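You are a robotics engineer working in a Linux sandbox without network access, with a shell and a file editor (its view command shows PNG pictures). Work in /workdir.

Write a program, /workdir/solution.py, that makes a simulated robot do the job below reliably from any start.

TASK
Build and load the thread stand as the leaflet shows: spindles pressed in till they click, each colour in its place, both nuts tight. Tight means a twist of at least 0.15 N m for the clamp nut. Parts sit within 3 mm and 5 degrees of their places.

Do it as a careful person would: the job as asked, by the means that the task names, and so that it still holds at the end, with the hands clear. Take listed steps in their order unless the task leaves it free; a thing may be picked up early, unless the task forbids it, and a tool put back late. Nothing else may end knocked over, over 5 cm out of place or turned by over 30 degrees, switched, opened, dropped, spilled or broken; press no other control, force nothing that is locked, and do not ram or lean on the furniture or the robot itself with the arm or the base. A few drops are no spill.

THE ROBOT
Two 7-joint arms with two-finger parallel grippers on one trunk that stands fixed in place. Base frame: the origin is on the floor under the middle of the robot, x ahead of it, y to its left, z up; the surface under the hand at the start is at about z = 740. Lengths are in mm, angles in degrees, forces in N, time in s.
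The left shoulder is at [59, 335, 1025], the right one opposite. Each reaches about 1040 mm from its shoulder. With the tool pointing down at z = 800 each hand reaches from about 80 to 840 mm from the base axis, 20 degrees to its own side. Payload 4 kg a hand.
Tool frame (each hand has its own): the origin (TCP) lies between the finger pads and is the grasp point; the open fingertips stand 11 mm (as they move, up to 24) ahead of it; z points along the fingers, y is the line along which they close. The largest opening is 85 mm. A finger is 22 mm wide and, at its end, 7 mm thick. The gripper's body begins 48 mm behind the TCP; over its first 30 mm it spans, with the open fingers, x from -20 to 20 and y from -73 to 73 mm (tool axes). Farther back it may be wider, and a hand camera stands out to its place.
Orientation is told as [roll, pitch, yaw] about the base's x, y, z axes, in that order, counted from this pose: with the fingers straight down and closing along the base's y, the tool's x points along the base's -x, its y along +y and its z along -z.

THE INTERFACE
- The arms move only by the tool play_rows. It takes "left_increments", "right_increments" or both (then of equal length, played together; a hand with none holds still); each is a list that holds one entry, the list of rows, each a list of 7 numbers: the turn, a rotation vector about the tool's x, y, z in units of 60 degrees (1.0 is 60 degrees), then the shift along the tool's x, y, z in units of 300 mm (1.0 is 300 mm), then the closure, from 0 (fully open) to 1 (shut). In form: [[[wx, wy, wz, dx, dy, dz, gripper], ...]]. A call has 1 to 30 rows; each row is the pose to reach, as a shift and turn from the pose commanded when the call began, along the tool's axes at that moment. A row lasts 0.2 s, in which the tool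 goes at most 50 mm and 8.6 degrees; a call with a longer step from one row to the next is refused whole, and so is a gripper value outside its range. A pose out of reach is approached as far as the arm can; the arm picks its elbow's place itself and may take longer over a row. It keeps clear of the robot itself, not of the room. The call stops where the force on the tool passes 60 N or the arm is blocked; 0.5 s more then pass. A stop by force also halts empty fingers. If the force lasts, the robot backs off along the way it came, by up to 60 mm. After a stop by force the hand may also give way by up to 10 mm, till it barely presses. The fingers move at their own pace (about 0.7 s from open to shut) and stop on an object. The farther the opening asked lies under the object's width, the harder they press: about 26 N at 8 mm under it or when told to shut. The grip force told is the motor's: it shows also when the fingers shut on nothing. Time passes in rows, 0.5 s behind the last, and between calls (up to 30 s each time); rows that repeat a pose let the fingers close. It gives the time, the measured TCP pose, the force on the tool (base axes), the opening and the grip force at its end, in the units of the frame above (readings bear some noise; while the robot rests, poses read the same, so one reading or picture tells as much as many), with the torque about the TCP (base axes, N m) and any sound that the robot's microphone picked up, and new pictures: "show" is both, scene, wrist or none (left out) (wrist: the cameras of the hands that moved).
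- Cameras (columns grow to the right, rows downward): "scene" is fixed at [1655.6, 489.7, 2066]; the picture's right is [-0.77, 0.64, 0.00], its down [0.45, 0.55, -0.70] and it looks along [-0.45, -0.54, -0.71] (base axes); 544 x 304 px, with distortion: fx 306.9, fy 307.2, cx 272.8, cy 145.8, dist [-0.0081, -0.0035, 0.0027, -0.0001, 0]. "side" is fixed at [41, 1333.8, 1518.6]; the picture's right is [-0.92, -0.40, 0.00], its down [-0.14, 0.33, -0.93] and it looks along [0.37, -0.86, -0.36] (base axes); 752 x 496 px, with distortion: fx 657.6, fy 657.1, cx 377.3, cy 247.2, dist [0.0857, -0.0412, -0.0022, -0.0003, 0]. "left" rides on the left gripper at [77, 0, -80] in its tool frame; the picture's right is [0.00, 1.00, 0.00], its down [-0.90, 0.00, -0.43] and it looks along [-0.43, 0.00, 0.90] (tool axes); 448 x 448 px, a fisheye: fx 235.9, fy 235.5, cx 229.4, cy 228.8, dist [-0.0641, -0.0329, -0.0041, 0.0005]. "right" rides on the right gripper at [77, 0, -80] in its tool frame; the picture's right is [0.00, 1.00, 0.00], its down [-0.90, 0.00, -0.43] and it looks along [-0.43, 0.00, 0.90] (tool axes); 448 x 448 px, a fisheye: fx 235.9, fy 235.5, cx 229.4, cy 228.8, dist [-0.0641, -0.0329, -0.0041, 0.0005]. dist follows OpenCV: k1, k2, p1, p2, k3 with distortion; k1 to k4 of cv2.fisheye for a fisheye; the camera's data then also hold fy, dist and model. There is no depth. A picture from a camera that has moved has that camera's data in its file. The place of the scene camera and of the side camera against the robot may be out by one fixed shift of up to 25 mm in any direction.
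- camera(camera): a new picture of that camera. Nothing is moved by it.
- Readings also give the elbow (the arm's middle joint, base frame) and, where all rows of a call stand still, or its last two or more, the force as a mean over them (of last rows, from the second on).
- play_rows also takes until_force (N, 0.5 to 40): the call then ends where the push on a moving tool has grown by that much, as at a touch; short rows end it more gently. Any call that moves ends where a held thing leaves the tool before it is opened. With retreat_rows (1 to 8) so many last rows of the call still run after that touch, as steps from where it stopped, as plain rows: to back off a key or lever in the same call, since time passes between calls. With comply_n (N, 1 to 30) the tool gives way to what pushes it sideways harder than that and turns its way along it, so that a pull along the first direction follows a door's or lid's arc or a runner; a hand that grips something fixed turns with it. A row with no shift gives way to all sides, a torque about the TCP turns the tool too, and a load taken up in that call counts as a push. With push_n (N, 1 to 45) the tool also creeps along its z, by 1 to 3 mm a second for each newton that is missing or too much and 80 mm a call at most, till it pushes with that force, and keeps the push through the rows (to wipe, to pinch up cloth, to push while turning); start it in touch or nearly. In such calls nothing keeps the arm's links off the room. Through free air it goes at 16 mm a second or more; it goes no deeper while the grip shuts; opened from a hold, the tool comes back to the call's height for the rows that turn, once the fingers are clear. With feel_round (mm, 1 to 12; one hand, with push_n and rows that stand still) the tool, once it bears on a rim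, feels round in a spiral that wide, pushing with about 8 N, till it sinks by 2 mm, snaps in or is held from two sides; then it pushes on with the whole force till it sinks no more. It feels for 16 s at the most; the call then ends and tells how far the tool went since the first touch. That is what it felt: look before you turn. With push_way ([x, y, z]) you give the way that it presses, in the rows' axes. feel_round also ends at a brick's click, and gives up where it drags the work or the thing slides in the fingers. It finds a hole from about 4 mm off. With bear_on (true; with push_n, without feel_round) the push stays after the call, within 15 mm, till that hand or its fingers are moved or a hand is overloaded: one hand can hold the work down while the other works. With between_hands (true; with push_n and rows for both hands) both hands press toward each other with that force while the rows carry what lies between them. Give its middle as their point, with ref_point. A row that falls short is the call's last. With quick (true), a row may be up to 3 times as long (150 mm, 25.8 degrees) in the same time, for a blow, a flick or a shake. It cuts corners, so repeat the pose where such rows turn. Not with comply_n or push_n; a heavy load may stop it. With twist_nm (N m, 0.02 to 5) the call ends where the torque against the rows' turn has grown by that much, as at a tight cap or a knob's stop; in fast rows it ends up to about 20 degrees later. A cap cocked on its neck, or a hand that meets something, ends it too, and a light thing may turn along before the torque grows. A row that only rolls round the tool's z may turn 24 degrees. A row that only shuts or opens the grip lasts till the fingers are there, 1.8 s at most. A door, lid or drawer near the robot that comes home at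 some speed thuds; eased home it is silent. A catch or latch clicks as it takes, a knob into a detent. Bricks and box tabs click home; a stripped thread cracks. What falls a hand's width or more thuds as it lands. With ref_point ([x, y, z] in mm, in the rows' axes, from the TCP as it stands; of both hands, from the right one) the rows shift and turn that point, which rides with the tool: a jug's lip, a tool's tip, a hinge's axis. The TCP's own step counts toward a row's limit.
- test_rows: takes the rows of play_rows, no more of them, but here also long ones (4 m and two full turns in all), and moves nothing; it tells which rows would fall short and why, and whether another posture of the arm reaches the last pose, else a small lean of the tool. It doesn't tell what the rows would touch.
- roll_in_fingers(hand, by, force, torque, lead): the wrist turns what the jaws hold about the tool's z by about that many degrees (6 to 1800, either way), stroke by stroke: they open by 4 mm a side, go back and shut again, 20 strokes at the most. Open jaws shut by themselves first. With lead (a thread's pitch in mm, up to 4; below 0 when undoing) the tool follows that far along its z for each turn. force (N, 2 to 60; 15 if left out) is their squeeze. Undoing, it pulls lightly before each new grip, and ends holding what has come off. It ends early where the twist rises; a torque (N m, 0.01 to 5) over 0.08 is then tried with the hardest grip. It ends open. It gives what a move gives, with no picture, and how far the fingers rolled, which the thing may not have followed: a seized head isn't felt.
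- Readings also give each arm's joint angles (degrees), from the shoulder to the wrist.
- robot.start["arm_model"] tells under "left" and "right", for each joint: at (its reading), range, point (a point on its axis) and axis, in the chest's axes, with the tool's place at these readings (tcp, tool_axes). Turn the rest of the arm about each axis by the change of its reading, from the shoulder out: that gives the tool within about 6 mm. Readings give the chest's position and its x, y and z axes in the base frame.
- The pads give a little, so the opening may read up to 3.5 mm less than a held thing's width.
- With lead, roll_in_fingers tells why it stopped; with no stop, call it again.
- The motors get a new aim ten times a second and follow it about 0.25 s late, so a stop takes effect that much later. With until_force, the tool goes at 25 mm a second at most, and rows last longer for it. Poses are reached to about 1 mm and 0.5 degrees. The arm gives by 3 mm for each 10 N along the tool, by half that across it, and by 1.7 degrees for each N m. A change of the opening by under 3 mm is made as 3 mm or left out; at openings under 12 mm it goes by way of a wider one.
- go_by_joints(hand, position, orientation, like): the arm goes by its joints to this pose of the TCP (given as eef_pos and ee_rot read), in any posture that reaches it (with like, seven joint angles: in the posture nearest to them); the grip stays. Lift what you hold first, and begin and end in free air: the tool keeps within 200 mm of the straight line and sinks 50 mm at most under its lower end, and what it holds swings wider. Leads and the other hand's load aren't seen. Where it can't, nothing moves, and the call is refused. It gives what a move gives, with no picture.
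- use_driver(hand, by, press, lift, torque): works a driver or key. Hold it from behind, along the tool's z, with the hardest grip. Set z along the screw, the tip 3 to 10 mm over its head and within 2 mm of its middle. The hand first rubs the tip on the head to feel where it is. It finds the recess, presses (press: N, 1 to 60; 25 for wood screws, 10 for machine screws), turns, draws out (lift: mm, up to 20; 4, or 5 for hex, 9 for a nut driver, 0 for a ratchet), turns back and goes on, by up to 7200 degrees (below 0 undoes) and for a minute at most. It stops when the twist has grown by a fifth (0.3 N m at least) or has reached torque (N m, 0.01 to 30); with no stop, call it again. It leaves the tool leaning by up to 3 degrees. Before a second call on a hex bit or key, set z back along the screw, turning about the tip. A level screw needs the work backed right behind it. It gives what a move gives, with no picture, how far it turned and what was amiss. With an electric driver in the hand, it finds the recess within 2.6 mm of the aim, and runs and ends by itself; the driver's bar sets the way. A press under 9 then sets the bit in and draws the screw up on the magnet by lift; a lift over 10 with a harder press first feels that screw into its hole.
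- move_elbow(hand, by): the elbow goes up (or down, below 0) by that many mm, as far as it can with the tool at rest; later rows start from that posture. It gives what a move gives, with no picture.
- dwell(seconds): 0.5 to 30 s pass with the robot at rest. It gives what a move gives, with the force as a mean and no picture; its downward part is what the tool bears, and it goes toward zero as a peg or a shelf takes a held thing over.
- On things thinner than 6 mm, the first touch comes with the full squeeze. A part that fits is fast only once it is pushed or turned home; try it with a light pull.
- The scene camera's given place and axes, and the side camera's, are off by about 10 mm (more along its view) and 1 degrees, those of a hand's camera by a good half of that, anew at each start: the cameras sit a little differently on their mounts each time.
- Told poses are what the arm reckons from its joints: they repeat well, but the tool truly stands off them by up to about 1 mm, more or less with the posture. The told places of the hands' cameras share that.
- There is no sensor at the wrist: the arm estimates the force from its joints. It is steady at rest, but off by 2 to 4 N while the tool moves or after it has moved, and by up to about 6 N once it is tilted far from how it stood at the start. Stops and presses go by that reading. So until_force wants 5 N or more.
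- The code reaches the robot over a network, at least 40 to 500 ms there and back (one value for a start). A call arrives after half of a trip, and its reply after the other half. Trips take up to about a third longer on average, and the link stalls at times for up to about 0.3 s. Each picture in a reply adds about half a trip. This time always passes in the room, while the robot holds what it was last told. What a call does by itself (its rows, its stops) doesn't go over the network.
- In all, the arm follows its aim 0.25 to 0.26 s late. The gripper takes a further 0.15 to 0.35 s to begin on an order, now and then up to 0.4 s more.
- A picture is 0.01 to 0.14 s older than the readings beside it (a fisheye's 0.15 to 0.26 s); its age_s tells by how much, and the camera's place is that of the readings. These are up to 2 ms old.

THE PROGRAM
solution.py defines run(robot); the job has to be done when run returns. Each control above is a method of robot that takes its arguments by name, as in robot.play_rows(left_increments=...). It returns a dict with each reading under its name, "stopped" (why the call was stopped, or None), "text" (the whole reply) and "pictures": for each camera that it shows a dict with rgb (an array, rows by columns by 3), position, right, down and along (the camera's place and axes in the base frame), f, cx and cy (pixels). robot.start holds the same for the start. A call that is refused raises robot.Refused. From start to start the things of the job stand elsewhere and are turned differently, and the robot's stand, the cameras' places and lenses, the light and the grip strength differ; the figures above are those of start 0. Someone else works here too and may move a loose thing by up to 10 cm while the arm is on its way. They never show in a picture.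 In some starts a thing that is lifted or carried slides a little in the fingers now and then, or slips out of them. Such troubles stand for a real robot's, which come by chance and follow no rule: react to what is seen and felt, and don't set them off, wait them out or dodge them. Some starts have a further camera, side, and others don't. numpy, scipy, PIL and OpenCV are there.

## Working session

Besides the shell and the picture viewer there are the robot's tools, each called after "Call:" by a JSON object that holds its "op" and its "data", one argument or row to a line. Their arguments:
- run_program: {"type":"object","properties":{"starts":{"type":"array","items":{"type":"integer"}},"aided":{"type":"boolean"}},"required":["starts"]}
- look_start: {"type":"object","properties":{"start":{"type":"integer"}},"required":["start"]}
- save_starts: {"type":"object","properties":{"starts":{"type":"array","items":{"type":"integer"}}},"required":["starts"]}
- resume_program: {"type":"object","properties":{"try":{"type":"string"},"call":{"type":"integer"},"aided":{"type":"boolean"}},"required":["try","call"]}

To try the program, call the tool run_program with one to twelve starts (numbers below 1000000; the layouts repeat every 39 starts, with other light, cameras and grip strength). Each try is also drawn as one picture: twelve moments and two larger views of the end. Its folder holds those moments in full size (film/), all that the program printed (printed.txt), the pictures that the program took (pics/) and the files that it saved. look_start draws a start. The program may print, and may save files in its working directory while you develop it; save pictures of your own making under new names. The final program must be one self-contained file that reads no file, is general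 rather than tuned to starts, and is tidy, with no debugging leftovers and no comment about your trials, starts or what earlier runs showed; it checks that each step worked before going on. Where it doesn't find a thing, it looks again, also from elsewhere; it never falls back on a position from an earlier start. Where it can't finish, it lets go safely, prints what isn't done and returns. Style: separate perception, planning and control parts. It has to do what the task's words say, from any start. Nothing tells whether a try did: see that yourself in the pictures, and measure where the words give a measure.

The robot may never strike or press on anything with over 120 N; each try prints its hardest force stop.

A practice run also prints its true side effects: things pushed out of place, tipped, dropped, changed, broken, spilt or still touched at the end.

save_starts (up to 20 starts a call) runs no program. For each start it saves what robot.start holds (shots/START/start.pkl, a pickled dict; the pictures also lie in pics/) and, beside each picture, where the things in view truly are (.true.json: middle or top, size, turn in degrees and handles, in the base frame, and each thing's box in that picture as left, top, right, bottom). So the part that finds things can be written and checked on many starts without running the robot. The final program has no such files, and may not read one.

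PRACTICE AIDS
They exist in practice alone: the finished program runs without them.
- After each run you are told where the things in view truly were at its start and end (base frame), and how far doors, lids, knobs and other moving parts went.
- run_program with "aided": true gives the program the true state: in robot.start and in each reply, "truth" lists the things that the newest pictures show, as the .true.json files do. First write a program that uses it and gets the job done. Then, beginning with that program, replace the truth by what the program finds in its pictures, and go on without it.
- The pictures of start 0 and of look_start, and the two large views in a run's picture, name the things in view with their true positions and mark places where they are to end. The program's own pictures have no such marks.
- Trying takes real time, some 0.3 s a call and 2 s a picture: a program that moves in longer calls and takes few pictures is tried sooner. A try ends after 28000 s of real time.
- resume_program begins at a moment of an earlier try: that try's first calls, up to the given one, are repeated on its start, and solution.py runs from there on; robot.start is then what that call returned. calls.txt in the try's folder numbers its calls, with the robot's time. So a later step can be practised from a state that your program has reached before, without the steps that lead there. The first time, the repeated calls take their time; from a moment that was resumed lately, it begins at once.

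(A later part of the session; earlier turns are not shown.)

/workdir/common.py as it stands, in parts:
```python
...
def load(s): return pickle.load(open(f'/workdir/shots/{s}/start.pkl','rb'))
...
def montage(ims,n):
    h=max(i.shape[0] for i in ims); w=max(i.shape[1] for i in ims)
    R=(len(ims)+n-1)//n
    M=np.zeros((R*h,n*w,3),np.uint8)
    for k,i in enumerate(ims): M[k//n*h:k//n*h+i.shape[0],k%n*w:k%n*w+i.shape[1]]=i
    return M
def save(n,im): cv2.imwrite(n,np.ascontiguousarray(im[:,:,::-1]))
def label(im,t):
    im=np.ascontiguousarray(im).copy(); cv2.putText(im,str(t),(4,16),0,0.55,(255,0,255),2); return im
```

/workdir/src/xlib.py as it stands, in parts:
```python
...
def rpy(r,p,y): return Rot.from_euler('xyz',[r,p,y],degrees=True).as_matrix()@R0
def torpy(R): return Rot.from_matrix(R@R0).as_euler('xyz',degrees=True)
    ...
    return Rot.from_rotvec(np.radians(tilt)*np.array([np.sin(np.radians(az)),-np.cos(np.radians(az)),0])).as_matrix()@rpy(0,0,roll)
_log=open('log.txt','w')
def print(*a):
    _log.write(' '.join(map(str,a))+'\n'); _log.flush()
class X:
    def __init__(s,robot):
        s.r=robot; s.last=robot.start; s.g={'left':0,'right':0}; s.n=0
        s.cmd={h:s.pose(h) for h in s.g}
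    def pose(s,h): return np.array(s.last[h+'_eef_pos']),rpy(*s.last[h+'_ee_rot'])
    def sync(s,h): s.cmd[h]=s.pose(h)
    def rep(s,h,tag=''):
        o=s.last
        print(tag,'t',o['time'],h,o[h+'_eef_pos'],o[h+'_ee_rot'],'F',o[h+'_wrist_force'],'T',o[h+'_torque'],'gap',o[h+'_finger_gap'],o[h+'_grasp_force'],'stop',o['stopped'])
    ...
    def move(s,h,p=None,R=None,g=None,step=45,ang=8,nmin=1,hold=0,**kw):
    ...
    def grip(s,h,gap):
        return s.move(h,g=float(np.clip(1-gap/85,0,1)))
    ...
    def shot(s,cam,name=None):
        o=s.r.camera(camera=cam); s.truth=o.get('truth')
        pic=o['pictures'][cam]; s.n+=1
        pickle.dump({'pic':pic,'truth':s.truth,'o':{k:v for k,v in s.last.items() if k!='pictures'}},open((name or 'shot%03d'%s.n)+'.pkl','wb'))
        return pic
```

```bash
cd /workdir; cat >> src/xlib.py <<'E'
def tipz(gap): return 11+np.sqrt(57.15**2-(gap/2-4.9)**2)-43.9
def unit(v): v=np.array(v,float); return v/np.linalg.norm(v)
def sph(az,tilt): return np.array([np.cos(np.radians(az))*np.sin(np.radians(tilt)),np.sin(np.radians(az))*np.sin(np.radians(tilt)),np.cos(np.radians(tilt))])
def gpose(o,a,y,beta,s,d,w,e=0):
    b=np.radians(beta); y=unit(y-a*(a@y)); at=np.array([np.sin(b),0,-np.cos(b)]); yt=np.array([0,1.,0])
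    R=np.stack([a,y,np.cross(a,y)],1)@np.stack([at,yt,np.cross(at,yt)],1).T
    return o+s*a-R@np.array([e,0,tipz(w)-d]),R
def tr(x,name,near):
    T=[t for t in x.last['truth'] if name in t['name']]
    t=min(T,key=lambda t:np.linalg.norm(np.array(t['centre'][:2])-near[:2])); print('   TRUTH',t['name'],t['centre'],t['yaw'],t['tilt']); return t
E
cat > src/e4.py <<'E'
def run(robot):
    x=X(robot); h='right'; Z=np.array([0,0,1.])
    x.move('left',[450,400,1100])
    # fingertip height
    x.move(h,[457,-300,980],g=1); x.move(h,[457,-300,800]); x.move(h,[457,-300,780],until_force=6,step=2); x.move(h,[457,-300,850],g=1-30/85)
    a=sph(116,106); o=np.array([345,-250,764.])-a*18.5
    y=np.cross(Z,a); p,R=gpose(o,a,-y,106,20,9,12.5); print(p,torpy(R))
    if R[0,1]>0 and 0: pass
    x.move(h,p+[0,0,80],R); x.shot(h,'s0'); x.move(h,p,step=20); x.grip(h,0); x.move(h,p+[0,0,60]); x.shot(h,'s1')
    a=sph(-90,106); o=np.array([457,-275,764+16.3+1]); y=np.cross(Z,a)
    p,R=gpose(o,a,-y,106,20,9,12.5); print(p,torpy(R))
    x.move(h,R=rpy(0,0,-120))if 0 else None
    x.move(h,[400,-275,860],rpy(0,0,-170)) if 0 else None
    x.move(h,p+[0,0,50],R); x.move(h,p,step=15); x.grip(h,30); x.move(h,p+[0,0,50]); x.shot(h,'s2'); tr(x,'spindle',o)
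E
python3 - <<'E'
exec(open('/workdir/src/xlib.py').read().replace("_log=open('log.txt','w')","import sys;_log=sys.stdout"))
Z=np.array([0,0,1.])
for az in (116,-90,180):
  a=sph(az,106); y=np.cross(Z,a)
  for sg in (1,-1):
    for b in (106,-106,64):
      p,R=gpose(np.zeros(3),a,sg*y,b,20,9,12.5); print(az,sg,b,p.round(1),torpy(R).round(),R[:,2].round(2))
E
```

```text
116 1 106 [ -4.9  10.  -18.4] [180. -32. -64.] [-0.23  0.48  0.85]
116 1 -106 [-8.4 17.3  9.7] [  0.   0. 116.] [-0. -0. -1.]
116 1 64 [ -9.6  19.7 -20.5] [180.  10. -64.] [ 0.08 -0.16  0.98]
116 -1 106 [-8.4 17.3  9.7] [  0.   0. -64.] [-0. -0. -1.]
116 -1 -106 [ -4.9  10.  -18.4] [180.  32. 116.] [-0.23  0.48  0.85]
116 -1 64 [-12.9  26.4   5.8] [ -0. -42. -64.] [ 0.29 -0.6  -0.74]
-90 1 106 [  0.  -11.2 -18.4] [180. -32.  90.] [ 0.   -0.53  0.85]
-90 1 -106 [  0.  -19.2   9.7] [  0.   0. -90.] [ 0.  0. -1.]
-90 1 64 [  0.  -21.9 -20.5] [180.  10.  90.] [-0.    0.17  0.98]
-90 -1 106 [  0.  -19.2   9.7] [ 0.  0. 90.] [ 0.  0. -1.]
-90 -1 -106 [  0.  -11.2 -18.4] [180.  32. -90.] [ 0.   -0.53  0.85]
-90 -1 64 [  0.  -29.4   5.8] [  0. -42.  90.] [-0.    0.67 -0.74]
180 1 106 [-11.2   0.  -18.4] [180. -32.  -0.] [-0.53  0.    0.85]
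180 1 -106 [-19.2   0.    9.7] [  0.   0. 180.] [ 0.  0. -1.]
180 1 64 [-21.9   0.  -20.5] [180.  10.  -0.] [ 0.17 -0.    0.98]
180 -1 106 [-19.2   0.    9.7] [ 0.  0. -0.] [ 0.  0. -1.]
180 -1 -106 [-11.2   0.  -18.4] [180.  32. 180.] [-0.53  0.    0.85]
180 -1 64 [-29.4   0.    5.8] [ -0. -42.  -0.] [ 0.67 -0.   -0.74]
```

```bash
cd /workdir; cat > src/e4.py <<'E'
def run(robot):
    x=X(robot); h='right'; Z=np.array([0,0,1.])
    x.move('left',[450,400,1100])
    x.move(h,[457,-300,980],g=1); x.move(h,[457,-300,800]); x.move(h,[457,-300,780],until_force=6,step=2); x.move(h,[457,-300,850],g=1-30/85)
    a=sph(116,106); o=np.array([345,-250,764.])-a*18.5
    y=np.cross(Z,a); p,R=gpose(o,a,-y,106,20,9,12.5)
    x.move(h,p+[0,0,80],R); x.shot(h,'s0'); x.move(h,p,step=20); x.grip(h,0); x.move(h,p+[0,0,60]); x.shot(h,'s1')
    a=sph(180,106); o=np.array([480,-297,764+16.3+1]); y=np.cross(Z,a)
    p,R=gpose(o,a,-y,106,20,9,12.5)
    x.move(h,p+[0,0,50],R); x.move(h,p,step=15); x.grip(h,30); x.move(h,p+[0,0,50]); x.shot(h,'s2'); t=tr(x,'spindle',o)
    o=np.array(t['centre'])-a*18.5; o[2]=764+16.3
    p,R=gpose(o,a,-y,64,23,9,12.5,e=-2)
    x.move(h,p+[0,0,50],R); x.move(h,p,step=15); x.shot(h,'s3'); x.grip(h,0); x.move(h,p+[0,0,100]); x.shot(h,'s4')
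    x.move(h,[420,-200,900],rpy(0,0,-90)); x.move(h,[420,-150,900],rpy(0,0,-180))
    o=np.array([545,-137,768.]); p,R=gpose(o,Z,[0,-1,0],64,23,9,12.5,e=-2); print(p,torpy(R))
    x.move(h,p+[0,0,60],R); x.move(h,p+[0,0,16]); x.shot(h,'s5'); x.shot('side','s5side'); tr(x,'spindle',o)
    for dz in (12,10,8,6,4,2,0,-2,-4,-6,-8,-10):
        x.move(h,p+[0,0,dz],hold=2); tr(x,'spindle',o)
    x.shot(h,'s6'); x.grip(h,30); x.move(h,p+[-30,0,30]); x.shot(h,'s7'); tr(x,'spindle',o)
E
cat src/xlib.py src/e4.py > solution.py
cat > lg.sh <<'E'
#!/bin/bash
D=$(ls -d /workdir/runs/*/ | tail -1); [ -n "$2" ] && D=$(ls -d /workdir/runs/$2*/)
tail -${1:-40} $D/log.txt | sed 's/move t //; s/stop None//; s/; the commanded pose now.*//; s/, /,/g' | grep -v '>> \["stopped' | cut -c1-260
E
chmod +x lg.sh
cat > show.py <<'E'
import sys
from common import *
D=sorted(glob.glob('/workdir/runs/%s*/'%sys.argv[1]))[-1]; s=float(sys.argv[2]); n=int(sys.argv[3])
ims=[]
for k in sys.argv[4:]:
    im=pickle.load(open(D+k+'.pkl','rb'))['pic']['rgb']
    im=im[::-1,::-1][40:340,74:374] if im.shape[0]==448 else im[150:450,280:580]
    ims.append(label(cv2.resize((255*(im/255.)**0.7).astype(np.uint8),None,fx=s,fy=s,interpolation=cv2.INTER_CUBIC),k))
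save('/workdir/v/a.png',montage(ims,n))
E
```

```text
(no output)
```

Call:
{"op": "run_program", "data": {
  "starts": [0],
  "aided": true
}}

```text
start 0: the program ran to its end; ended at 53 s after 44 calls; force stops 0; side effects: none; picture: runs/006_start0/film.png
truly, at the start (base frame, mm): red mini cone middle [403.0, 362.0, 786.0], turned -179.0 degrees; yellow mini cone middle [591.0, 358.0, 786.0], turned 175.0 degrees; blue mini cone middle [491.0, 198.0, 786.0], turned 175.0 degrees; green mini cone middle [473.0, 259.0, 786.0], turned 80.0 degrees; white mini cone middle [333.0, 278.0, 786.0], turned -94.0 degrees; purple mini cone middle [492.0, 126.0, 786.0], turned -38.0 degrees; square post middle [570.0, -295.0, 836.0], turned -90.0 degrees; square post middle [570.0, -375.0, 836.0], turned -90.0 degrees; thread guide bar middle [352.0, -65.0, 766.0], turned -90.0 degrees; spare bobbin middle [308.0, 127.0, 758.0], turned 171.0 degrees; cone spindle middle [649.0, -348.0, 764.0], turned 177.0 degrees; cone spindle middle [345.0, -250.0, 764.0], turned -154.0 degrees; cone spindle middle [599.0, -458.0, 764.0], turned 101.0 degrees; cone spindle middle [624.0, -197.0, 764.0], turned -68.0 degrees; cone spindle middle [375.0, -459.0, 764.0], turned 28.0 degrees; cone spindle middle [296.0, -393.0, 758.0], turned 98.0 degrees
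truly, at the end (base frame, mm): red mini cone middle [403.0, 362.0, 786.0], turned -179.0 degrees; yellow mini cone middle [591.0, 358.0, 786.0], turned 175.0 degrees; blue mini cone middle [491.0, 198.0, 786.0], turned 175.0 degrees; green mini cone middle [473.0, 259.0, 786.0], turned 80.0 degrees; white mini cone middle [333.0, 278.0, 786.0], turned -94.0 degrees; purple mini cone middle [492.0, 126.0, 786.0], turned -38.0 degrees; square post middle [570.0, -295.0, 836.0], turned -90.0 degrees; square post middle [570.0, -375.0, 836.0], turned -90.0 degrees; thread guide bar middle [352.0, -65.0, 766.0], turned -90.0 degrees; spare bobbin middle [308.0, 127.0, 758.0], turned 171.0 degrees; cone spindle middle [649.0, -348.0, 764.0], turned 177.0 degrees; cone spindle middle [462.0, -298.0, 778.0], turned -90.0 degrees; cone spindle middle [599.0, -458.0, 764.0], turned 101.0 degrees; cone spindle middle [624.0, -197.0, 764.0], turned -68.0 degrees; cone spindle middle [375.0, -459.0, 764.0], turned 28.0 degrees; cone spindle middle [296.0, -393.0, 758.0], turned 98.0 degrees
```

```bash
cd /workdir; ./lg.sh 75; python3 show.py 0 1.5 4 s1 s2 s3 s4 s5 s5side s6 s7
```

```text
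1.8 left [449.8,399.6,1100.5] [-0.2,-0.1,-0.1] F [-0.8,-0.9,-0.2] T [0.31,-0.32,-0.09] gap 85.3 0.0 
3.4 right [456.8,-300.5,979.7] [0.2,0.0,0.4] F [1.4,-0.2,-0.4] T [0.14,-0.02,-0.13] gap 0.0 15.9 
4.9 right [456.2,-299.8,800.0] [0.3,0.1,0.4] F [-0.7,0.7,-1.5] T [0.08,-0.26,-0.1] gap 0.0 16.1 
7.0 right [457.1,-300.2,789.4] [0.3,0.1,0.4] F [0.0,0.5,-0.9] T [0.14,-0.13,0.07] gap 0.0 16.5 stop stopped in row 8 (right hand): the force on the tool changed by as much as was asked
8.0 right [457.1,-299.7,850.4] [0.3,-0.1,0.4] F [-0.6,0.8,-1.8] T [0.03,-0.18,-0.01] gap 29.9 0.1 
10.3 right [344.0,-248.6,858.0] [0.4,-0.4,-64.3] F [0.6,0.4,-1.1] T [0.06,0.04,0.08] gap 29.9 0.0 
11.8 right [344.3,-248.1,778.3] [0.0,0.0,-64.2] F [-0.8,0.4,-1.2] T [-0.07,-0.07,0.01] gap 29.9 0.1 
12.9 right [344.3,-248.1,778.6] [0.1,-0.1,-64.2] F [-0.8,0.0,-1.0] T [-0.04,-0.09,-0.01] gap 12.9 25.7 
13.9 right [343.9,-248.5,838.7] [0.1,-0.1,-64.2] F [0.0,0.3,-0.7] T [-0.05,-0.08,-0.16] gap 12.9 26.0 
16.3 right [460.9,-297.0,840.9] [-0.3,-0.2,0.1] F [-0.5,0.3,0.2] T [0.11,-0.22,-0.11] gap 12.9 25.8 
17.6 right [460.7,-296.8,792.2] [-0.3,-0.4,0.0] F [-0.3,-0.3,2.4] T [0.01,-0.16,0.17] gap 12.9 26.1 
18.8 right [460.9,-296.5,791.2] [-0.3,-0.4,0.0] F [-0.5,0.6,-1.2] T [-0.01,-0.19,0.17] gap 30.3 0.1 
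19.8 right [460.7,-296.8,841.1] [-0.3,-0.5,0.0] F [1.7,-0.4,-0.7] T [0.2,0.23,-0.06] gap 30.3 0.1 
   TRUTH cone spindle [462.0,-298.0,778.0] -90.0 106
22.4 right [449.2,-297.3,835.2] [0.1,-32.6,-0.1] F [0.7,1.4,-1.0] T [-0.25,0.0,0.05] gap 30.3 0.1 
    >> ['right hand out of reach,approached as far as the arm can: row 6 (row 6: joint 4 at its end (1 is at the shoulder); short by 4.0 mm and 10.0 degrees)']
24.3 right [449.6,-297.5,822.8] [0.1,-32.5,0.0] F [-0.3,-0.1,-1.7] T [-0.07,0.02,0.11] gap 30.3 0.0 
    >> ['right hand out of reach,approached as far as the arm can: row 2 (row 2: joint 4 at its end (1 is at the shoulder); short by 13.0 mm and 0.0 degrees)']
25.5 right [449.8,-297.5,823.1] [-0.4,-32.2,0.2] F [-0.1,0.5,-1.9] T [-0.12,0.03,0.05] gap 0.0 18.8 
26.5 right [446.6,-297.6,884.7] [-0.5,-32.2,0.2] F [-0.4,1.4,-1.7] T [-0.24,-0.05,-0.22] gap 0.0 18.9 
29.5 right [421.0,-199.4,899.8] [-0.1,-0.3,-90.1] F [-1.0,0.1,-0.9] T [0.1,-0.3,-0.07] gap 0.0 18.4 
32.4 right [421.1,-149.6,899.4] [0.4,-0.1,179.7] F [-0.5,-0.4,-0.8] T [0.04,-0.25,0.02] gap 0.0 18.8 
[ 532.18446625 -137.          799.47575733] [  0.  64. 180.]
35.3 right [532.7,-137.2,859.0] [0.5,63.8,-179.6] F [-0.2,-1.3,-1.7] T [0.19,0.05,0.45] gap 0.0 19.0 
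36.0 right [533.0,-136.9,814.7] [0.6,63.9,-179.6] F [1.0,0.4,-1.7] T [-0.05,-0.03,0.25] gap 0.0 18.5 
   TRUTH cone spindle [624.0,-197.0,764.0] -68.0 106
37.4 right [533.1,-137.7,811.0] [0.7,63.8,-179.6] F [1.5,-0.3,-1.4] T [-0.03,-0.02,0.35] gap 0.0 18.8 
   TRUTH cone spindle [624.0,-197.0,764.0] -68.0 106
38.5 right [532.9,-137.9,808.7] [0.7,63.8,-179.6] F [0.1,0.4,-1.5] T [-0.07,-0.16,0.24] gap 0.0 18.8 
   TRUTH cone spindle [624.0,-197.0,764.0] -68.0 106
39.7 right [533.5,-137.2,806.3] [0.7,63.8,-179.6] F [1.2,0.1,-1.9] T [-0.03,-0.14,0.31] gap 0.0 18.2 
   TRUTH cone spindle [624.0,-197.0,764.0] -68.0 106
40.9 right [533.4,-137.2,804.4] [0.7,63.8,-179.6] F [0.9,0.0,-0.1] T [-0.07,0.12,0.38] gap 0.0 18.8 
   TRUTH cone spindle [624.0,-197.0,764.0] -68.0 106
42.0 right [533.3,-137.3,802.4] [0.7,63.8,-179.6] F [0.8,-0.4,-2.1] T [-0.07,-0.15,0.42] gap 0.0 18.7 
   TRUTH cone spindle [624.0,-197.0,764.0] -68.0 106
43.2 right [533.4,-137.2,800.3] [0.7,63.8,-179.6] F [0.3,0.1,-0.8] T [-0.04,0.0,0.32] gap 0.0 18.9 
   TRUTH cone spindle [624.0,-197.0,764.0] -68.0 106
44.3 right [533.4,-137.4,798.9] [0.7,63.8,-179.6] F [0.8,-0.1,-1.3] T [-0.04,-0.09,0.32] gap 0.0 18.6 
   TRUTH cone spindle [624.0,-197.0,764.0] -68.0 106
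45.5 right [533.3,-137.4,796.9] [0.7,63.8,-179.6] F [1.2,-0.3,-1.3] T [-0.04,-0.04,0.37] gap 0.0 18.4 
   TRUTH cone spindle [624.0,-197.0,764.0] -68.0 106
46.6 right [533.3,-137.2,794.7] [0.7,63.8,-179.6] F [0.7,-0.7,-1.1] T [-0.11,-0.04,0.44] gap 0.0 18.5 
   TRUTH cone spindle [624.0,-197.0,764.0] -68.0 106
47.8 right [533.1,-137.3,792.8] [0.7,63.8,-179.6] F [0.2,0.1,-1.3] T [-0.13,-0.08,0.33] gap 0.0 19.3 
   TRUTH cone spindle [624.0,-197.0,764.0] -68.0 106
48.9 right [533.2,-137.2,790.8] [0.7,63.8,-179.6] F [1.3,0.0,-1.4] T [-0.17,-0.02,0.35] gap 0.0 18.3 
   TRUTH cone spindle [624.0,-197.0,764.0] -68.0 106
50.1 right [533.1,-137.3,788.8] [0.7,63.9,-179.6] F [1.4,0.1,0.0] T [-0.14,0.07,0.3] gap 0.0 18.3 
   TRUTH cone spindle [624.0,-197.0,764.0] -68.0 106
51.5 right [533.1,-137.3,788.8] [0.7,63.9,-179.6] F [1.9,1.1,-0.4] T [-0.18,0.08,0.18] gap 29.9 0.0 
52.5 right [503.5,-136.9,829.2] [0.5,63.8,-179.7] F [2.2,-0.8,-1.2] T [-0.04,0.09,0.2] gap 29.9 0.0 
   TRUTH cone spindle [624.0,-197.0,764.0] -68.0 106
```

View /workdir/v/a.png

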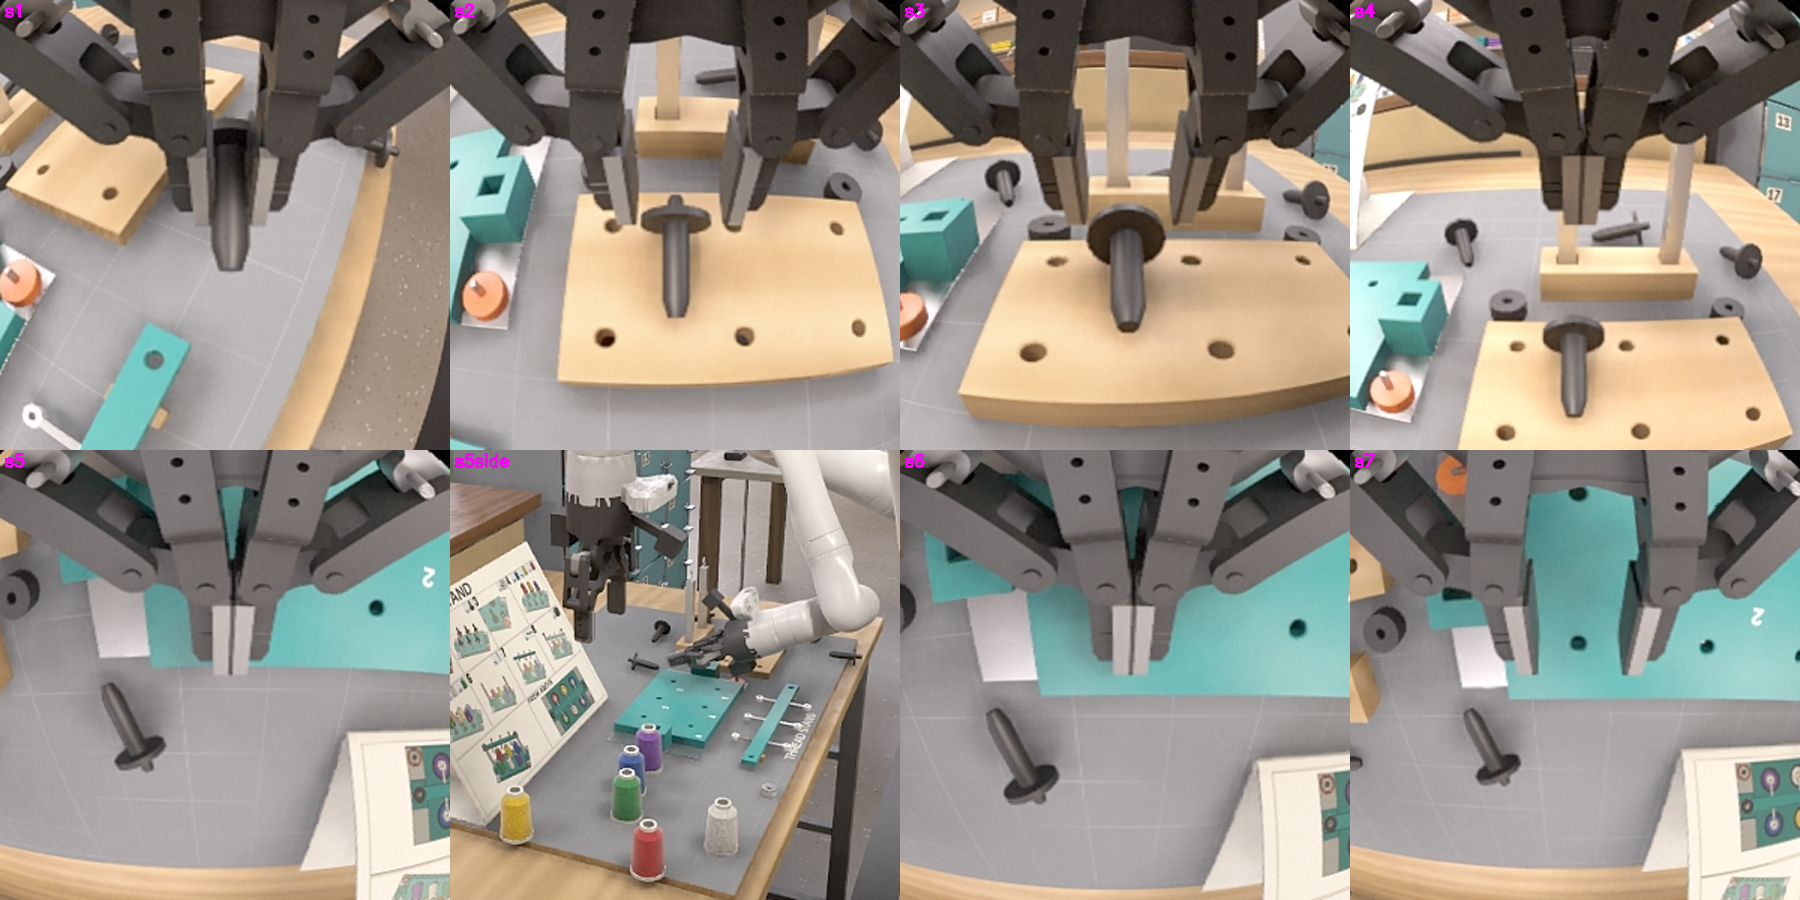

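```bash
cd /workdir; cat > src/a_geometry.py <<'E'
"""Builds and loads the thread stand in the order of its leaflet.

Lengths are in mm, angles in degrees, forces in N. A pose is a 4 x 4 matrix, in the robot's base
frame unless its name says otherwise. The file has five parts: geometry, the kit, perception,
planning and control.
"""
import re
from dataclasses import dataclass, field

import cv2
import numpy as np
from scipy import ndimage
from scipy.optimize import least_squares
from scipy.spatial.transform import Rotation

# ======================================================================================
# Geometry
# ======================================================================================

X, Y, UP = np.eye(3)
TOOL_DOWN = np.diag([-1.0, 1.0, -1.0])
HANDS = ("left", "right")


def norm(v):
    return np.linalg.norm(v, axis=-1)


def unit(v):
    v = np.asarray(v, float)
    return v / (norm(v)[..., None] + 1e-12)


def dot(a, b):
    return np.sum(a * b, axis=-1)


def angle_between(a, b):
    return np.degrees(np.arccos(np.clip(dot(unit(a), unit(b)), -1, 1)))


def angle_about(axis, a, b):
    """The signed turn about an axis that takes direction a to direction b."""
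    across = dot(a, b) - dot(a, axis) * dot(b, axis)
    return np.degrees(np.arctan2(dot(axis, np.cross(a, b)), across))


def direction(azimuth, tilt=90.0):
    """The unit vector that leans by tilt from the vertical toward the azimuth."""
    a, t = np.radians(azimuth), np.radians(tilt)
    return np.array([np.cos(a) * np.sin(t), np.sin(a) * np.sin(t), np.cos(t)])


def pose_of(position=(0, 0, 0), rotation=np.eye(3)):
    pose = np.eye(4)
    pose[:3, :3], pose[:3, 3] = rotation, position
    return pose


def turn(axis, degrees=1.0):
    vector = np.asarray(axis, float) * degrees
    return pose_of(rotation=Rotation.from_rotvec(vector, degrees=True).as_matrix())


def turn_vector(rotation):
    return Rotation.from_matrix(rotation[:3, :3]).as_rotvec(degrees=True)


def inverse(pose):
    return np.linalg.inv(pose)


def shifted(pose, by):
    moved = np.array(pose, float)
    moved[..., :3, 3] += by
    return moved


def nudged(pose, change):
    """The pose after a shift (change[:3]) and a turn (change[3:6]) in its own axes."""
    return pose @ shifted(turn(change[3:6]), change[:3])


def apply(pose, points):
    return np.asarray(points, float) @ pose[:3, :3].T + pose[:3, 3]


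def axis_pose(origin, axis):
    """A pose with z along the axis and y level."""
    axis = unit(axis)
    y = unit(np.cross(UP, axis)) if abs(axis[2]) < 0.9999 else unit(np.cross(axis, X))
    return pose_of(origin, np.stack([np.cross(y, axis), y, axis], axis=1))


def blend(start, end, share):
    step = turn(turn_vector(inverse(start) @ end), share)
    return shifted(start @ step, share * (end[:3, 3] - start[:3, 3]))


def grid(*axes):
    return np.stack(np.meshgrid(*axes, indexing="ij"), axis=-1).reshape(-1, len(axes)).astype(float)


@dataclass
class Solid:
    """A box, or a cylinder about its own z, given by its middle and its half sizes."""
    pose: np.ndarray
    half: tuple
    is_round: bool = False

    def moved(self, pose):
        return Solid(pose @ self.pose, self.half, self.is_round)

    def distance(self, points):
        local = np.abs((points - self.pose[:3, 3]) @ self.pose[:3, :3])
        x, y, z = (local[..., i] - self.half[i] for i in range(3))
        if self.is_round:
            x = y = np.hypot(local[..., 0], local[..., 1]) - self.half[0]
            level = np.maximum(x, 0) ** 2
        else:
            level = np.maximum(x, 0) ** 2 + np.maximum(y, 0) ** 2
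        inside = np.minimum(np.maximum(np.maximum(x, y), z), 0)
        return np.sqrt(level + np.maximum(z, 0) ** 2) + inside

    def blocks(self, eye, points, grow=0.0):
        """Whether the solid's box, grown a little, lies between the eye and each point."""
        back = inverse(self.pose)
        start = apply(back, eye)
        way = apply(back, points) - start + 1e-9
        half = np.add(self.half, grow)
        one, other = (-half - start) / way, (half - start) / way
        enter, leave = np.minimum(one, other).max(-1), np.maximum(one, other).min(-1)
        return (enter < leave) & (enter < 1) & (leave > 0)


def box(x, y, z):
    """A box between the given bounds on each axis."""
    bounds = np.array([x, y, z], float)
    return Solid(pose_of(bounds.mean(1)), tuple(np.ptp(bounds, axis=1) / 2))


def cylinder(radius, z, x=0.0, y=0.0):
    return Solid(pose_of((x, y, np.mean(z))), (radius, radius, np.ptp(z) / 2), True)
E
cat > src/kin.py <<'E'
class ArmModel:
    """The kinematics of one arm, from the robot's own description of it."""
    SWIVELS = (0, 15, 30, 45, -15, -30, 60, -45)
    LOWEST_ELBOW = 1080.0

    def __init__(self, start, hand):
        told = start["arm_model"][hand]
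        chest = pose_of(start["chest position"], np.transpose(start["chest axes"]))
        self.side = 1 if hand == "left" else -1
        self.at, self.limits = np.array(told["at"]), np.array(told["range"])
        self.points = apply(chest, told["point"])
        self.axes = unit(np.array(told["axis"]) @ chest[:3, :3].T)
        self.tool = chest @ pose_of(told["tcp"], np.transpose(told["tool_axes"]))
        self.shoulder, elbow, wrist = self.points[[1, 3, 5]]
        self.upper, self.fore = norm(elbow - self.shoulder), norm(wrist - elbow)
        self.hand = norm(self.tool[:3, 3] - wrist)
        chain = self._chain(elbow, wrist, self.tool)
        self.signs = np.r_[1, np.sign(dot(chain[1:8], self.axes)), 1][:, None]
        self.offsets = self.at - self._twists(chain * self.signs)

    def _chain(self, elbow, wrist, tool):
        """The seven joint axes up to their signs, between a fixed and a tool-borne direction."""
        upper, fore, ahead = unit(elbow - self.shoulder), unit(wrist - elbow), tool[..., :3, 2]
        links = [X, self.axes[0], unit(np.cross(self.axes[0], upper)), upper,
                 unit(np.cross(upper, fore)), fore, unit(np.cross(fore, ahead)), ahead,
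                 tool[..., :3, 0]]
        return np.stack(np.broadcast_arrays(*links), axis=-2)

    @staticmethod
    def _twists(chain):
        return angle_about(chain[..., 1:8, :], chain[..., :7, :], chain[..., 2:, :])

    def forward(self, joints):
        """The tool's pose, and a point on each joint's axis and that axis."""
        motion, points, axes = np.eye(4), [], []
        for point, axis, change in zip(self.points, self.axes, joints - self.at):
            points.append(apply(motion, point))
            axes.append(motion[:3, :3] @ axis)
            motion = motion @ shifted(turn(axis, change), point) @ pose_of(-point)
        return motion @ self.tool, np.array(points), np.array(axes)

    def settle(self, joints, tool):
        """The joints nearest to the given ones that put the tool exactly at a pose."""
        for _ in range(4):
            now, points, axes = self.forward(joints)
            jacobian = np.vstack([np.cross(axes, now[:3, 3] - points).T / 1000, axes.T])
            miss = np.r_[(tool - now)[:3, 3] / 1000, np.radians(turn_vector(tool @ inverse(now)))]
            joints = joints + np.degrees(np.linalg.pinv(jacobian) @ miss)
        return joints

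    def spare(self, joints):
        """How many degrees the tightest joint has left, before a limit or a stretched posture."""
        left = np.minimum(joints - self.limits[:, 0], self.limits[:, 1] - joints).min(-1)
        return np.minimum.reduce([left, joints[..., 3] - 24, np.abs(joints[..., 5]) - 8])

    def postures(self, tools, swivel):
        """Joints and elbow heights for tool poses, with the elbow swung outward by swivel."""
        wrist = tools[..., :3, 3] - self.hand * tools[..., :3, 2]
        span, line = norm(wrist - self.shoulder)[..., None], unit(wrist - self.shoulder)
        along = (self.upper ** 2 - self.fore ** 2 + span ** 2) / (2 * span)
        outward = unit(np.cross(UP, line))
        angle = np.radians(swivel)
        bend = np.cos(angle) * np.cross(line, outward) + np.sin(angle) * self.side * outward
        elbow = self.shoulder + along * line + np.sqrt(np.maximum(self.upper ** 2 - along ** 2, 1)) * bend
        joints = self._twists(self._chain(elbow, wrist, tools) * self.signs) + self.offsets
        return (joints + 180) % 360 - 180, elbow[..., 2]

    def solve(self, tools, rise=0.0):
        """For each pose the best joints and their cost, which is infinite out of reach.

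        With rise, the arm must also be able to lift the tool straight up by that much.
        """
        best, cost = np.zeros((len(tools), 7)), np.full(len(tools), np.inf)
        for swivel in self.SWIVELS:
            joints, height = self.postures(tools, swivel)
            spare = self.spare(joints)
            if rise:
                above, _ = self.postures(shifted(tools, rise * UP), swivel)
                spare = np.minimum(spare, self.spare(above))
                spare[np.abs(above - joints).max(-1) > 60] = 0
            value = abs(swivel - 15) / 60 + np.maximum(18 - spare, 0) / 6
            value[(spare < 5) | (height < self.LOWEST_ELBOW)] = np.inf
            better = value < cost
            best[better], cost[better] = joints[better], value[better]
        return best, cost
E
cat > /tmp/t.py <<'E'
exec(open('/workdir/src/a_geometry.py').read()); exec(open('/workdir/src/kin.py').read())
import sys; sys.path.insert(0,'/workdir')
from common import load
np.set_printoptions(precision=1,suppress=True,linewidth=170)
st=load(0); rng=np.random.default_rng(0)
for h in HANDS:
    A=ArmModel(st,h); print(A.upper,A.fore,A.hand,A.offsets)
    T=np.array([shifted(turn(direction(rng.uniform(0,360)),rng.uniform(0,65))@turn(UP,rng.uniform(0,360))@pose_of(rotation=TOOL_DOWN),[rng.uniform(300,700),A.side*rng.uniform(-100,450),800]) for _ in range(300)])
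    q,c=A.solve(T,60); ok=np.isfinite(c); print(ok.mean())
    E=np.array([A.settle(q[i],T[i])-q[i] for i in np.where(ok)[0]]); print(np.abs(E).mean(0),np.abs(E).max(0))
    print(np.sort([A.spare(A.settle(q[i],T[i])) for i in np.where(ok)[0]])[:8])
    for t in (42,64):
      for az in range(0,360,30):
        R=turn(UP,az)@turn(Y,-t)@(turn(UP,180) if t>50 else np.eye(4))@pose_of(rotation=TOOL_DOWN)
        q,c=A.solve(np.array([shifted(R,p) for p in ([460,A.side*330,790],[465,-65,800],[695,-187,800],[645,157,800],[415,-137,800])]),60)
        if h=='right' and np.isfinite(c).any(): print(t,az,c)
E
python3 /tmp/t.py
```

```text
420.78861377029676 314.4557122678156 309.50032310166 [ 90.6 180.6   1.6  -0.6  -0.1  -0.5 271.1]
0.79
[0.5 0.5 0.4 0.8 0.6 0.5 0.5] [1.7 2.  1.7 3.7 1.8 1.9 2.2]
[ 4.5  6.1  6.7  7.6 10.5 11.3 11.3 11.4]
420.8341922391764 314.4261532032474 309.50182551994874 [-88.7 180.8   2.2  -0.8   0.5  -0.6  91. ]
0.7766666666666666
[1.  0.8 0.9 1.3 1.1 0.5 0.5] [1.8 2.2 2.1 3.8 1.9 1.9 2.8]
[ 4.3  5.7  5.7  6.3  7.7  8.2 10.  10. ]
42 0 [inf 0.  0.1 0.  inf]
42 30 [inf 1.7 0.5 0.2 inf]
42 60 [0.  0.8 0.  0.5 inf]
42 90 [0. 0. 0. 0. 0.]
42 120 [ 0.  0. inf inf  0.]
42 150 [ 0.  0. inf inf  0.]
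42 180 [ 0.  1. inf inf  0.]
42 210 [0.  inf inf inf 0.2]
42 240 [ 0.  2. inf inf  0.]
42 270 [ 0.  0. inf inf  0.]
42 300 [ 0.  0.  0. inf  0.]
42 330 [inf  0.  0. inf  0.]
64 0 [inf 1.9 0.2 0.  inf]
64 30 [inf inf 0.8 0.  inf]
64 60 [0.9 2.  0.  0.5 inf]
64 90 [0.  0.7 0.  0.  0.5]
64 120 [ 0.  0. inf inf  0.]
64 150 [inf 0.7 inf inf 0. ]
64 240 [0.5 inf inf inf inf]
64 270 [0.5 2.5 inf inf 0.5]
64 300 [1.2 0.  0.  inf 0.5]
64 330 [inf 0.7 0.  inf 1.4]
```

```bash
cd /workdir; cat > src/xj.py <<'E'
def J(x,h,p,R,rise=0):
    A=ArmModel(x.r.start,h); T=pose_of(p,R); q,c=A.solve(T[None],rise); q=A.settle(q[0],T); q0=np.array(x.last[h+'_joint angles']); t0=x.last['time']
    x.joints(h,p,R,like=[float(v) for v in q]); print('   J cost',c,'dq',np.abs(q-q0).max().round(),'dt',round(x.last['time']-t0,1),'err',(np.array(x.last[h+'_joint angles'])-q).round(1))
E
cat > src/e4.py <<'E'
def run(robot):
    x=X_(robot); h='right'; Z=np.array([0,0,1.])
    J(x,'left',[330,480,1100],rpy(0,0,90))
    a=sph(116,106); o=np.array([345,-250,764.])-a*18.5
    y=np.cross(Z,a); p,R=gpose(o,a,-y,106,20,9,12.5)
    x.grip(h,30); J(x,h,p+[0,0,80],R); x.move(h,p,step=20); x.grip(h,0); x.move(h,p+[0,0,60])
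    a=sph(-90,106); o=np.array([457,-275,764+16.3+2.5]); y=np.cross(Z,a)
    p,R=gpose(o,a,-y,106,20,9,12.5)
    J(x,h,p+[0,0,60],R); x.move(h,p,step=15); x.grip(h,30); x.move(h,p+[0,0,50]); t=tr(x,'spindle',o)
    o=np.array(t['centre'])-a*18.5; o[2]=764+16.3
    p,R=gpose(o,a,-y,64,23,9,12.5,e=-2)
    J(x,h,p+[0,0,50],R); x.move(h,p,step=15); x.shot(h,'s3'); x.grip(h,0); x.move(h,p+[0,0,70]); x.shot(h,'s4')
    J(x,h,[420,-200,950],rpy(0,0,-90))
    o=np.array([545,7,768.]); p,R=gpose(o,Z,sph(-30,90),64,23,9,12.5,e=-2); print(p,torpy(R))
    J(x,h,p+[0,0,70],R); x.shot(h,'s5a'); x.move(h,p+[0,0,16]); x.shot(h,'s5'); tr(x,'spindle',o)
    for dz in (12,10,8,6,4,2,0,-2,-4,-6,-8,-10):
        x.move(h,p+[0,0,dz],hold=2); tr(x,'spindle',o)
    x.shot(h,'s6'); x.grip(h,30); x.move(h,p+[0,0,50]); x.shot(h,'s7'); tr(x,'spindle',o)
E
sed -i 's/^class X:/class X_:/' src/xlib.py; sed -i '/^def unit/d' src/xlib.py
cat src/a_geometry.py src/kin.py src/xlib.py src/xj.py src/e4.py > solution.py
```

```text
(no output)
```

Call:
{"op": "run_program", "data": {
  "starts": [0],
  "aided": true
}}

```text
start 0: the program crashed; ended at 44 s after 18 calls; force stops 0; side effects: ts pin1 is still touched; picture: runs/007_start0/film.png
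truly, at the start (base frame, mm): red mini cone middle [403.0, 362.0, 786.0], turned -179.0 degrees; yellow mini cone middle [591.0, 358.0, 786.0], turned 175.0 degrees; blue mini cone middle [491.0, 198.0, 786.0], turned 175.0 degrees; green mini cone middle [473.0, 259.0, 786.0], turned 80.0 degrees; white mini cone middle [333.0, 278.0, 786.0], turned -94.0 degrees; purple mini cone middle [492.0, 126.0, 786.0], turned -38.0 degrees; square post middle [570.0, -295.0, 836.0], turned -90.0 degrees; square post middle [570.0, -375.0, 836.0], turned -90.0 degrees; thread guide bar middle [352.0, -65.0, 766.0], turned -90.0 degrees; spare bobbin middle [308.0, 127.0, 758.0], turned 171.0 degrees; cone spindle middle [649.0, -348.0, 764.0], turned 177.0 degrees; cone spindle middle [345.0, -250.0, 764.0], turned -154.0 degrees; cone spindle middle [599.0, -458.0, 764.0], turned 101.0 degrees; cone spindle middle [624.0, -197.0, 764.0], turned -68.0 degrees; cone spindle middle [375.0, -459.0, 764.0], turned 28.0 degrees; cone spindle middle [296.0, -393.0, 758.0], turned 98.0 degrees
truly, at the end (base frame, mm): red mini cone middle [403.0, 362.0, 786.0], turned -179.0 degrees; yellow mini cone middle [591.0, 358.0, 786.0], turned 175.0 degrees; blue mini cone middle [491.0, 198.0, 786.0], turned 175.0 degrees; green mini cone middle [473.0, 259.0, 786.0], turned 80.0 degrees; white mini cone middle [333.0, 278.0, 786.0], turned -94.0 degrees; purple mini cone middle [492.0, 126.0, 786.0], turned -38.0 degrees; square post middle [570.0, -295.0, 836.0], turned -90.0 degrees; square post middle [570.0, -375.0, 836.0], turned -90.0 degrees; thread guide bar middle [352.0, -65.0, 766.0], turned -90.0 degrees; spare bobbin middle [308.0, 127.0, 758.0], turned 171.0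 degrees; cone spindle middle [649.0, -348.0, 764.0], turned 177.0 degrees; cone spindle middle [420.0, -203.0, 930.0], turned 179.0 degrees; cone spindle middle [599.0, -458.0, 764.0], turned 101.0 degrees; cone spindle middle [624.0, -197.0, 764.0], turned -68.0 degrees; cone spindle middle [375.0, -459.0, 764.0], turned 28.0 degrees; cone spindle middle [296.0, -393.0, 758.0], turned 98.0 degrees
Traceback (most recent call last):
  File "solution.py", line 301, in run
    J(x,h,p+[0,0,70],R); x.shot(h,'s5a'); x.move(h,p+[0,0,16]); x.shot(h,'s5'); tr(x,'spindle',o)
    ~^^^^^^^^^^^^^^^^^^
  File "solution.py", line 286, in J
    x.joints(h,p,R,like=[float(v) for v in q]); print('   J cost',c,'dq',np.abs(q-q0).max().round(),'dt',round(x.last['time']-t0,1),'err',(np.array(x.last[h+'_joint angles'])-q).round(1))
    ~~~~~~~~^^^^^^^^^^^^^^^^^^^^^^^^^^^^^^^^^^
  File "solution.py", line 269, in joints
    s.last=s.r.go_by_joints(hand=h,position=list(map(float,p)),orientation=list(map(float,torpy(R))),**kw); s.sync(h); s.rep(h,'joints')
           ~~~~~~~~~~~~~~~~^^^^^^^^^^^^^^^^^^^^^^^^^^^^^^^^^^^^^^^^^^^^^^^^^^^^^^^^^^^^^^^^^^^^^^^^^^^^^^^
Refused: it found no way there; nothing moved
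```

```bash
cd /workdir; ./lg.sh 75 | sed 's/ T \[.*\] gap/ gap/' | grep -v "^[0-9.]* right.*85.3"; python3 show.py 0 1.5 3 s3 s4 s5a s5 s6 s7
```

```text
joints t 4.9 left [329.9,480.2,1100.0] [-0.1,0.3,90.1] F [1.7,0.4,-1.0] gap 85.3 0.1 
   J cost [0.] dq 95.0 dt 4.9 err [-0.   0.4 -0.  -0.1  0.   0.1 -0.2]
6.5 right [472.5,-269.5,1077.1] [0.1,-0.1,0.3] F [-0.1,0.3,0.0] gap 29.9 0.0 
joints t 10.6 right [344.1,-248.9,859.2] [0.2,-0.2,-63.7] F [0.8,0.3,-0.3] gap 29.9 0.0 
   J cost [0.14098171] dq 67.0 dt 4.1 err [-0.  -0.2 -0.2  0.2  0.3 -0.2 -0. ]
12.1 right [343.7,-248.2,778.0] [0.0,0.1,-63.8] F [-0.6,-0.6,-1.9] gap 29.9 0.2 
13.3 right [343.9,-248.1,778.3] [0.0,0.0,-63.8] F [-0.5,-0.8,-1.1] gap 12.9 26.2 
14.2 right [343.8,-248.7,838.8] [0.1,0.0,-63.8] F [-0.2,0.2,-1.4] gap 12.9 26.0 
joints t 24.2 right [457.0,-294.3,852.7] [0.0,-0.1,89.9] F [-0.2,0.2,-1.6] gap 12.9 25.9 
   J cost [0.] dq 186.0 dt 10.0 err [ 2.9 -0.9  4.3  0.1 -3.3 -0.7  3.2]
25.9 right [456.5,-293.9,792.5] [0.0,-0.1,90.0] F [-0.4,0.2,-1.8] gap 12.9 25.7 
27.1 right [456.8,-294.0,792.5] [0.0,-0.1,90.0] F [-0.1,0.0,-1.9] gap 30.3 0.1 
28.0 right [456.6,-294.0,842.6] [-0.2,-0.1,90.0] F [-0.5,1.1,-1.7] gap 30.3 0.0 
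   TRUTH cone spindle [456.0,-293.0,778.0] 0.0 106
joints t 32.3 right [455.4,-309.4,834.1] [0.0,-41.9,90.1] F [-1.3,0.9,-2.0] gap 30.3 0.0 
   J cost [0.] dq 70.0 dt 4.3 err [ 1.  -0.4  1.4  0.  -0.9  0.5  1. ]
33.7 right [456.6,-308.8,789.7] [-0.2,-42.2,90.4] F [-1.8,0.0,13.2] gap 30.9 0.9 
36.1 right [457.0,-309.2,790.4] [-0.2,-42.3,90.1] F [-1.6,-1.9,14.9] gap 12.9 25.6 
37.0 right [455.9,-308.7,854.2] [0.1,-41.8,89.7] F [0.6,1.3,-3.3] gap 12.9 25.5 
joints t 43.6 right [419.8,-200.0,950.1] [-0.1,-0.2,-90.1] F [0.9,0.0,-2.0] gap 12.9 24.7 
   J cost [0.] dq 99.0 dt 6.6 err [ 0.6 -0.1  0.4 -0.1 -0.   0.2 -0.2]
[538.59223313  -4.09857779 799.47575733] [   0.   64. -120.]Traceback (most recent call last):
  File "/workdir/show.py", line 6, in <module>
    im=pickle.load(open(D+k+'.pkl','rb'))['pic']['rgb']
                   ~~~~^^^^^^^^^^^^^^^^^
FileNotFoundError: [Errno 2] No such file or directory: '/workdir/runs/007_start0/s5a.pkl'
```

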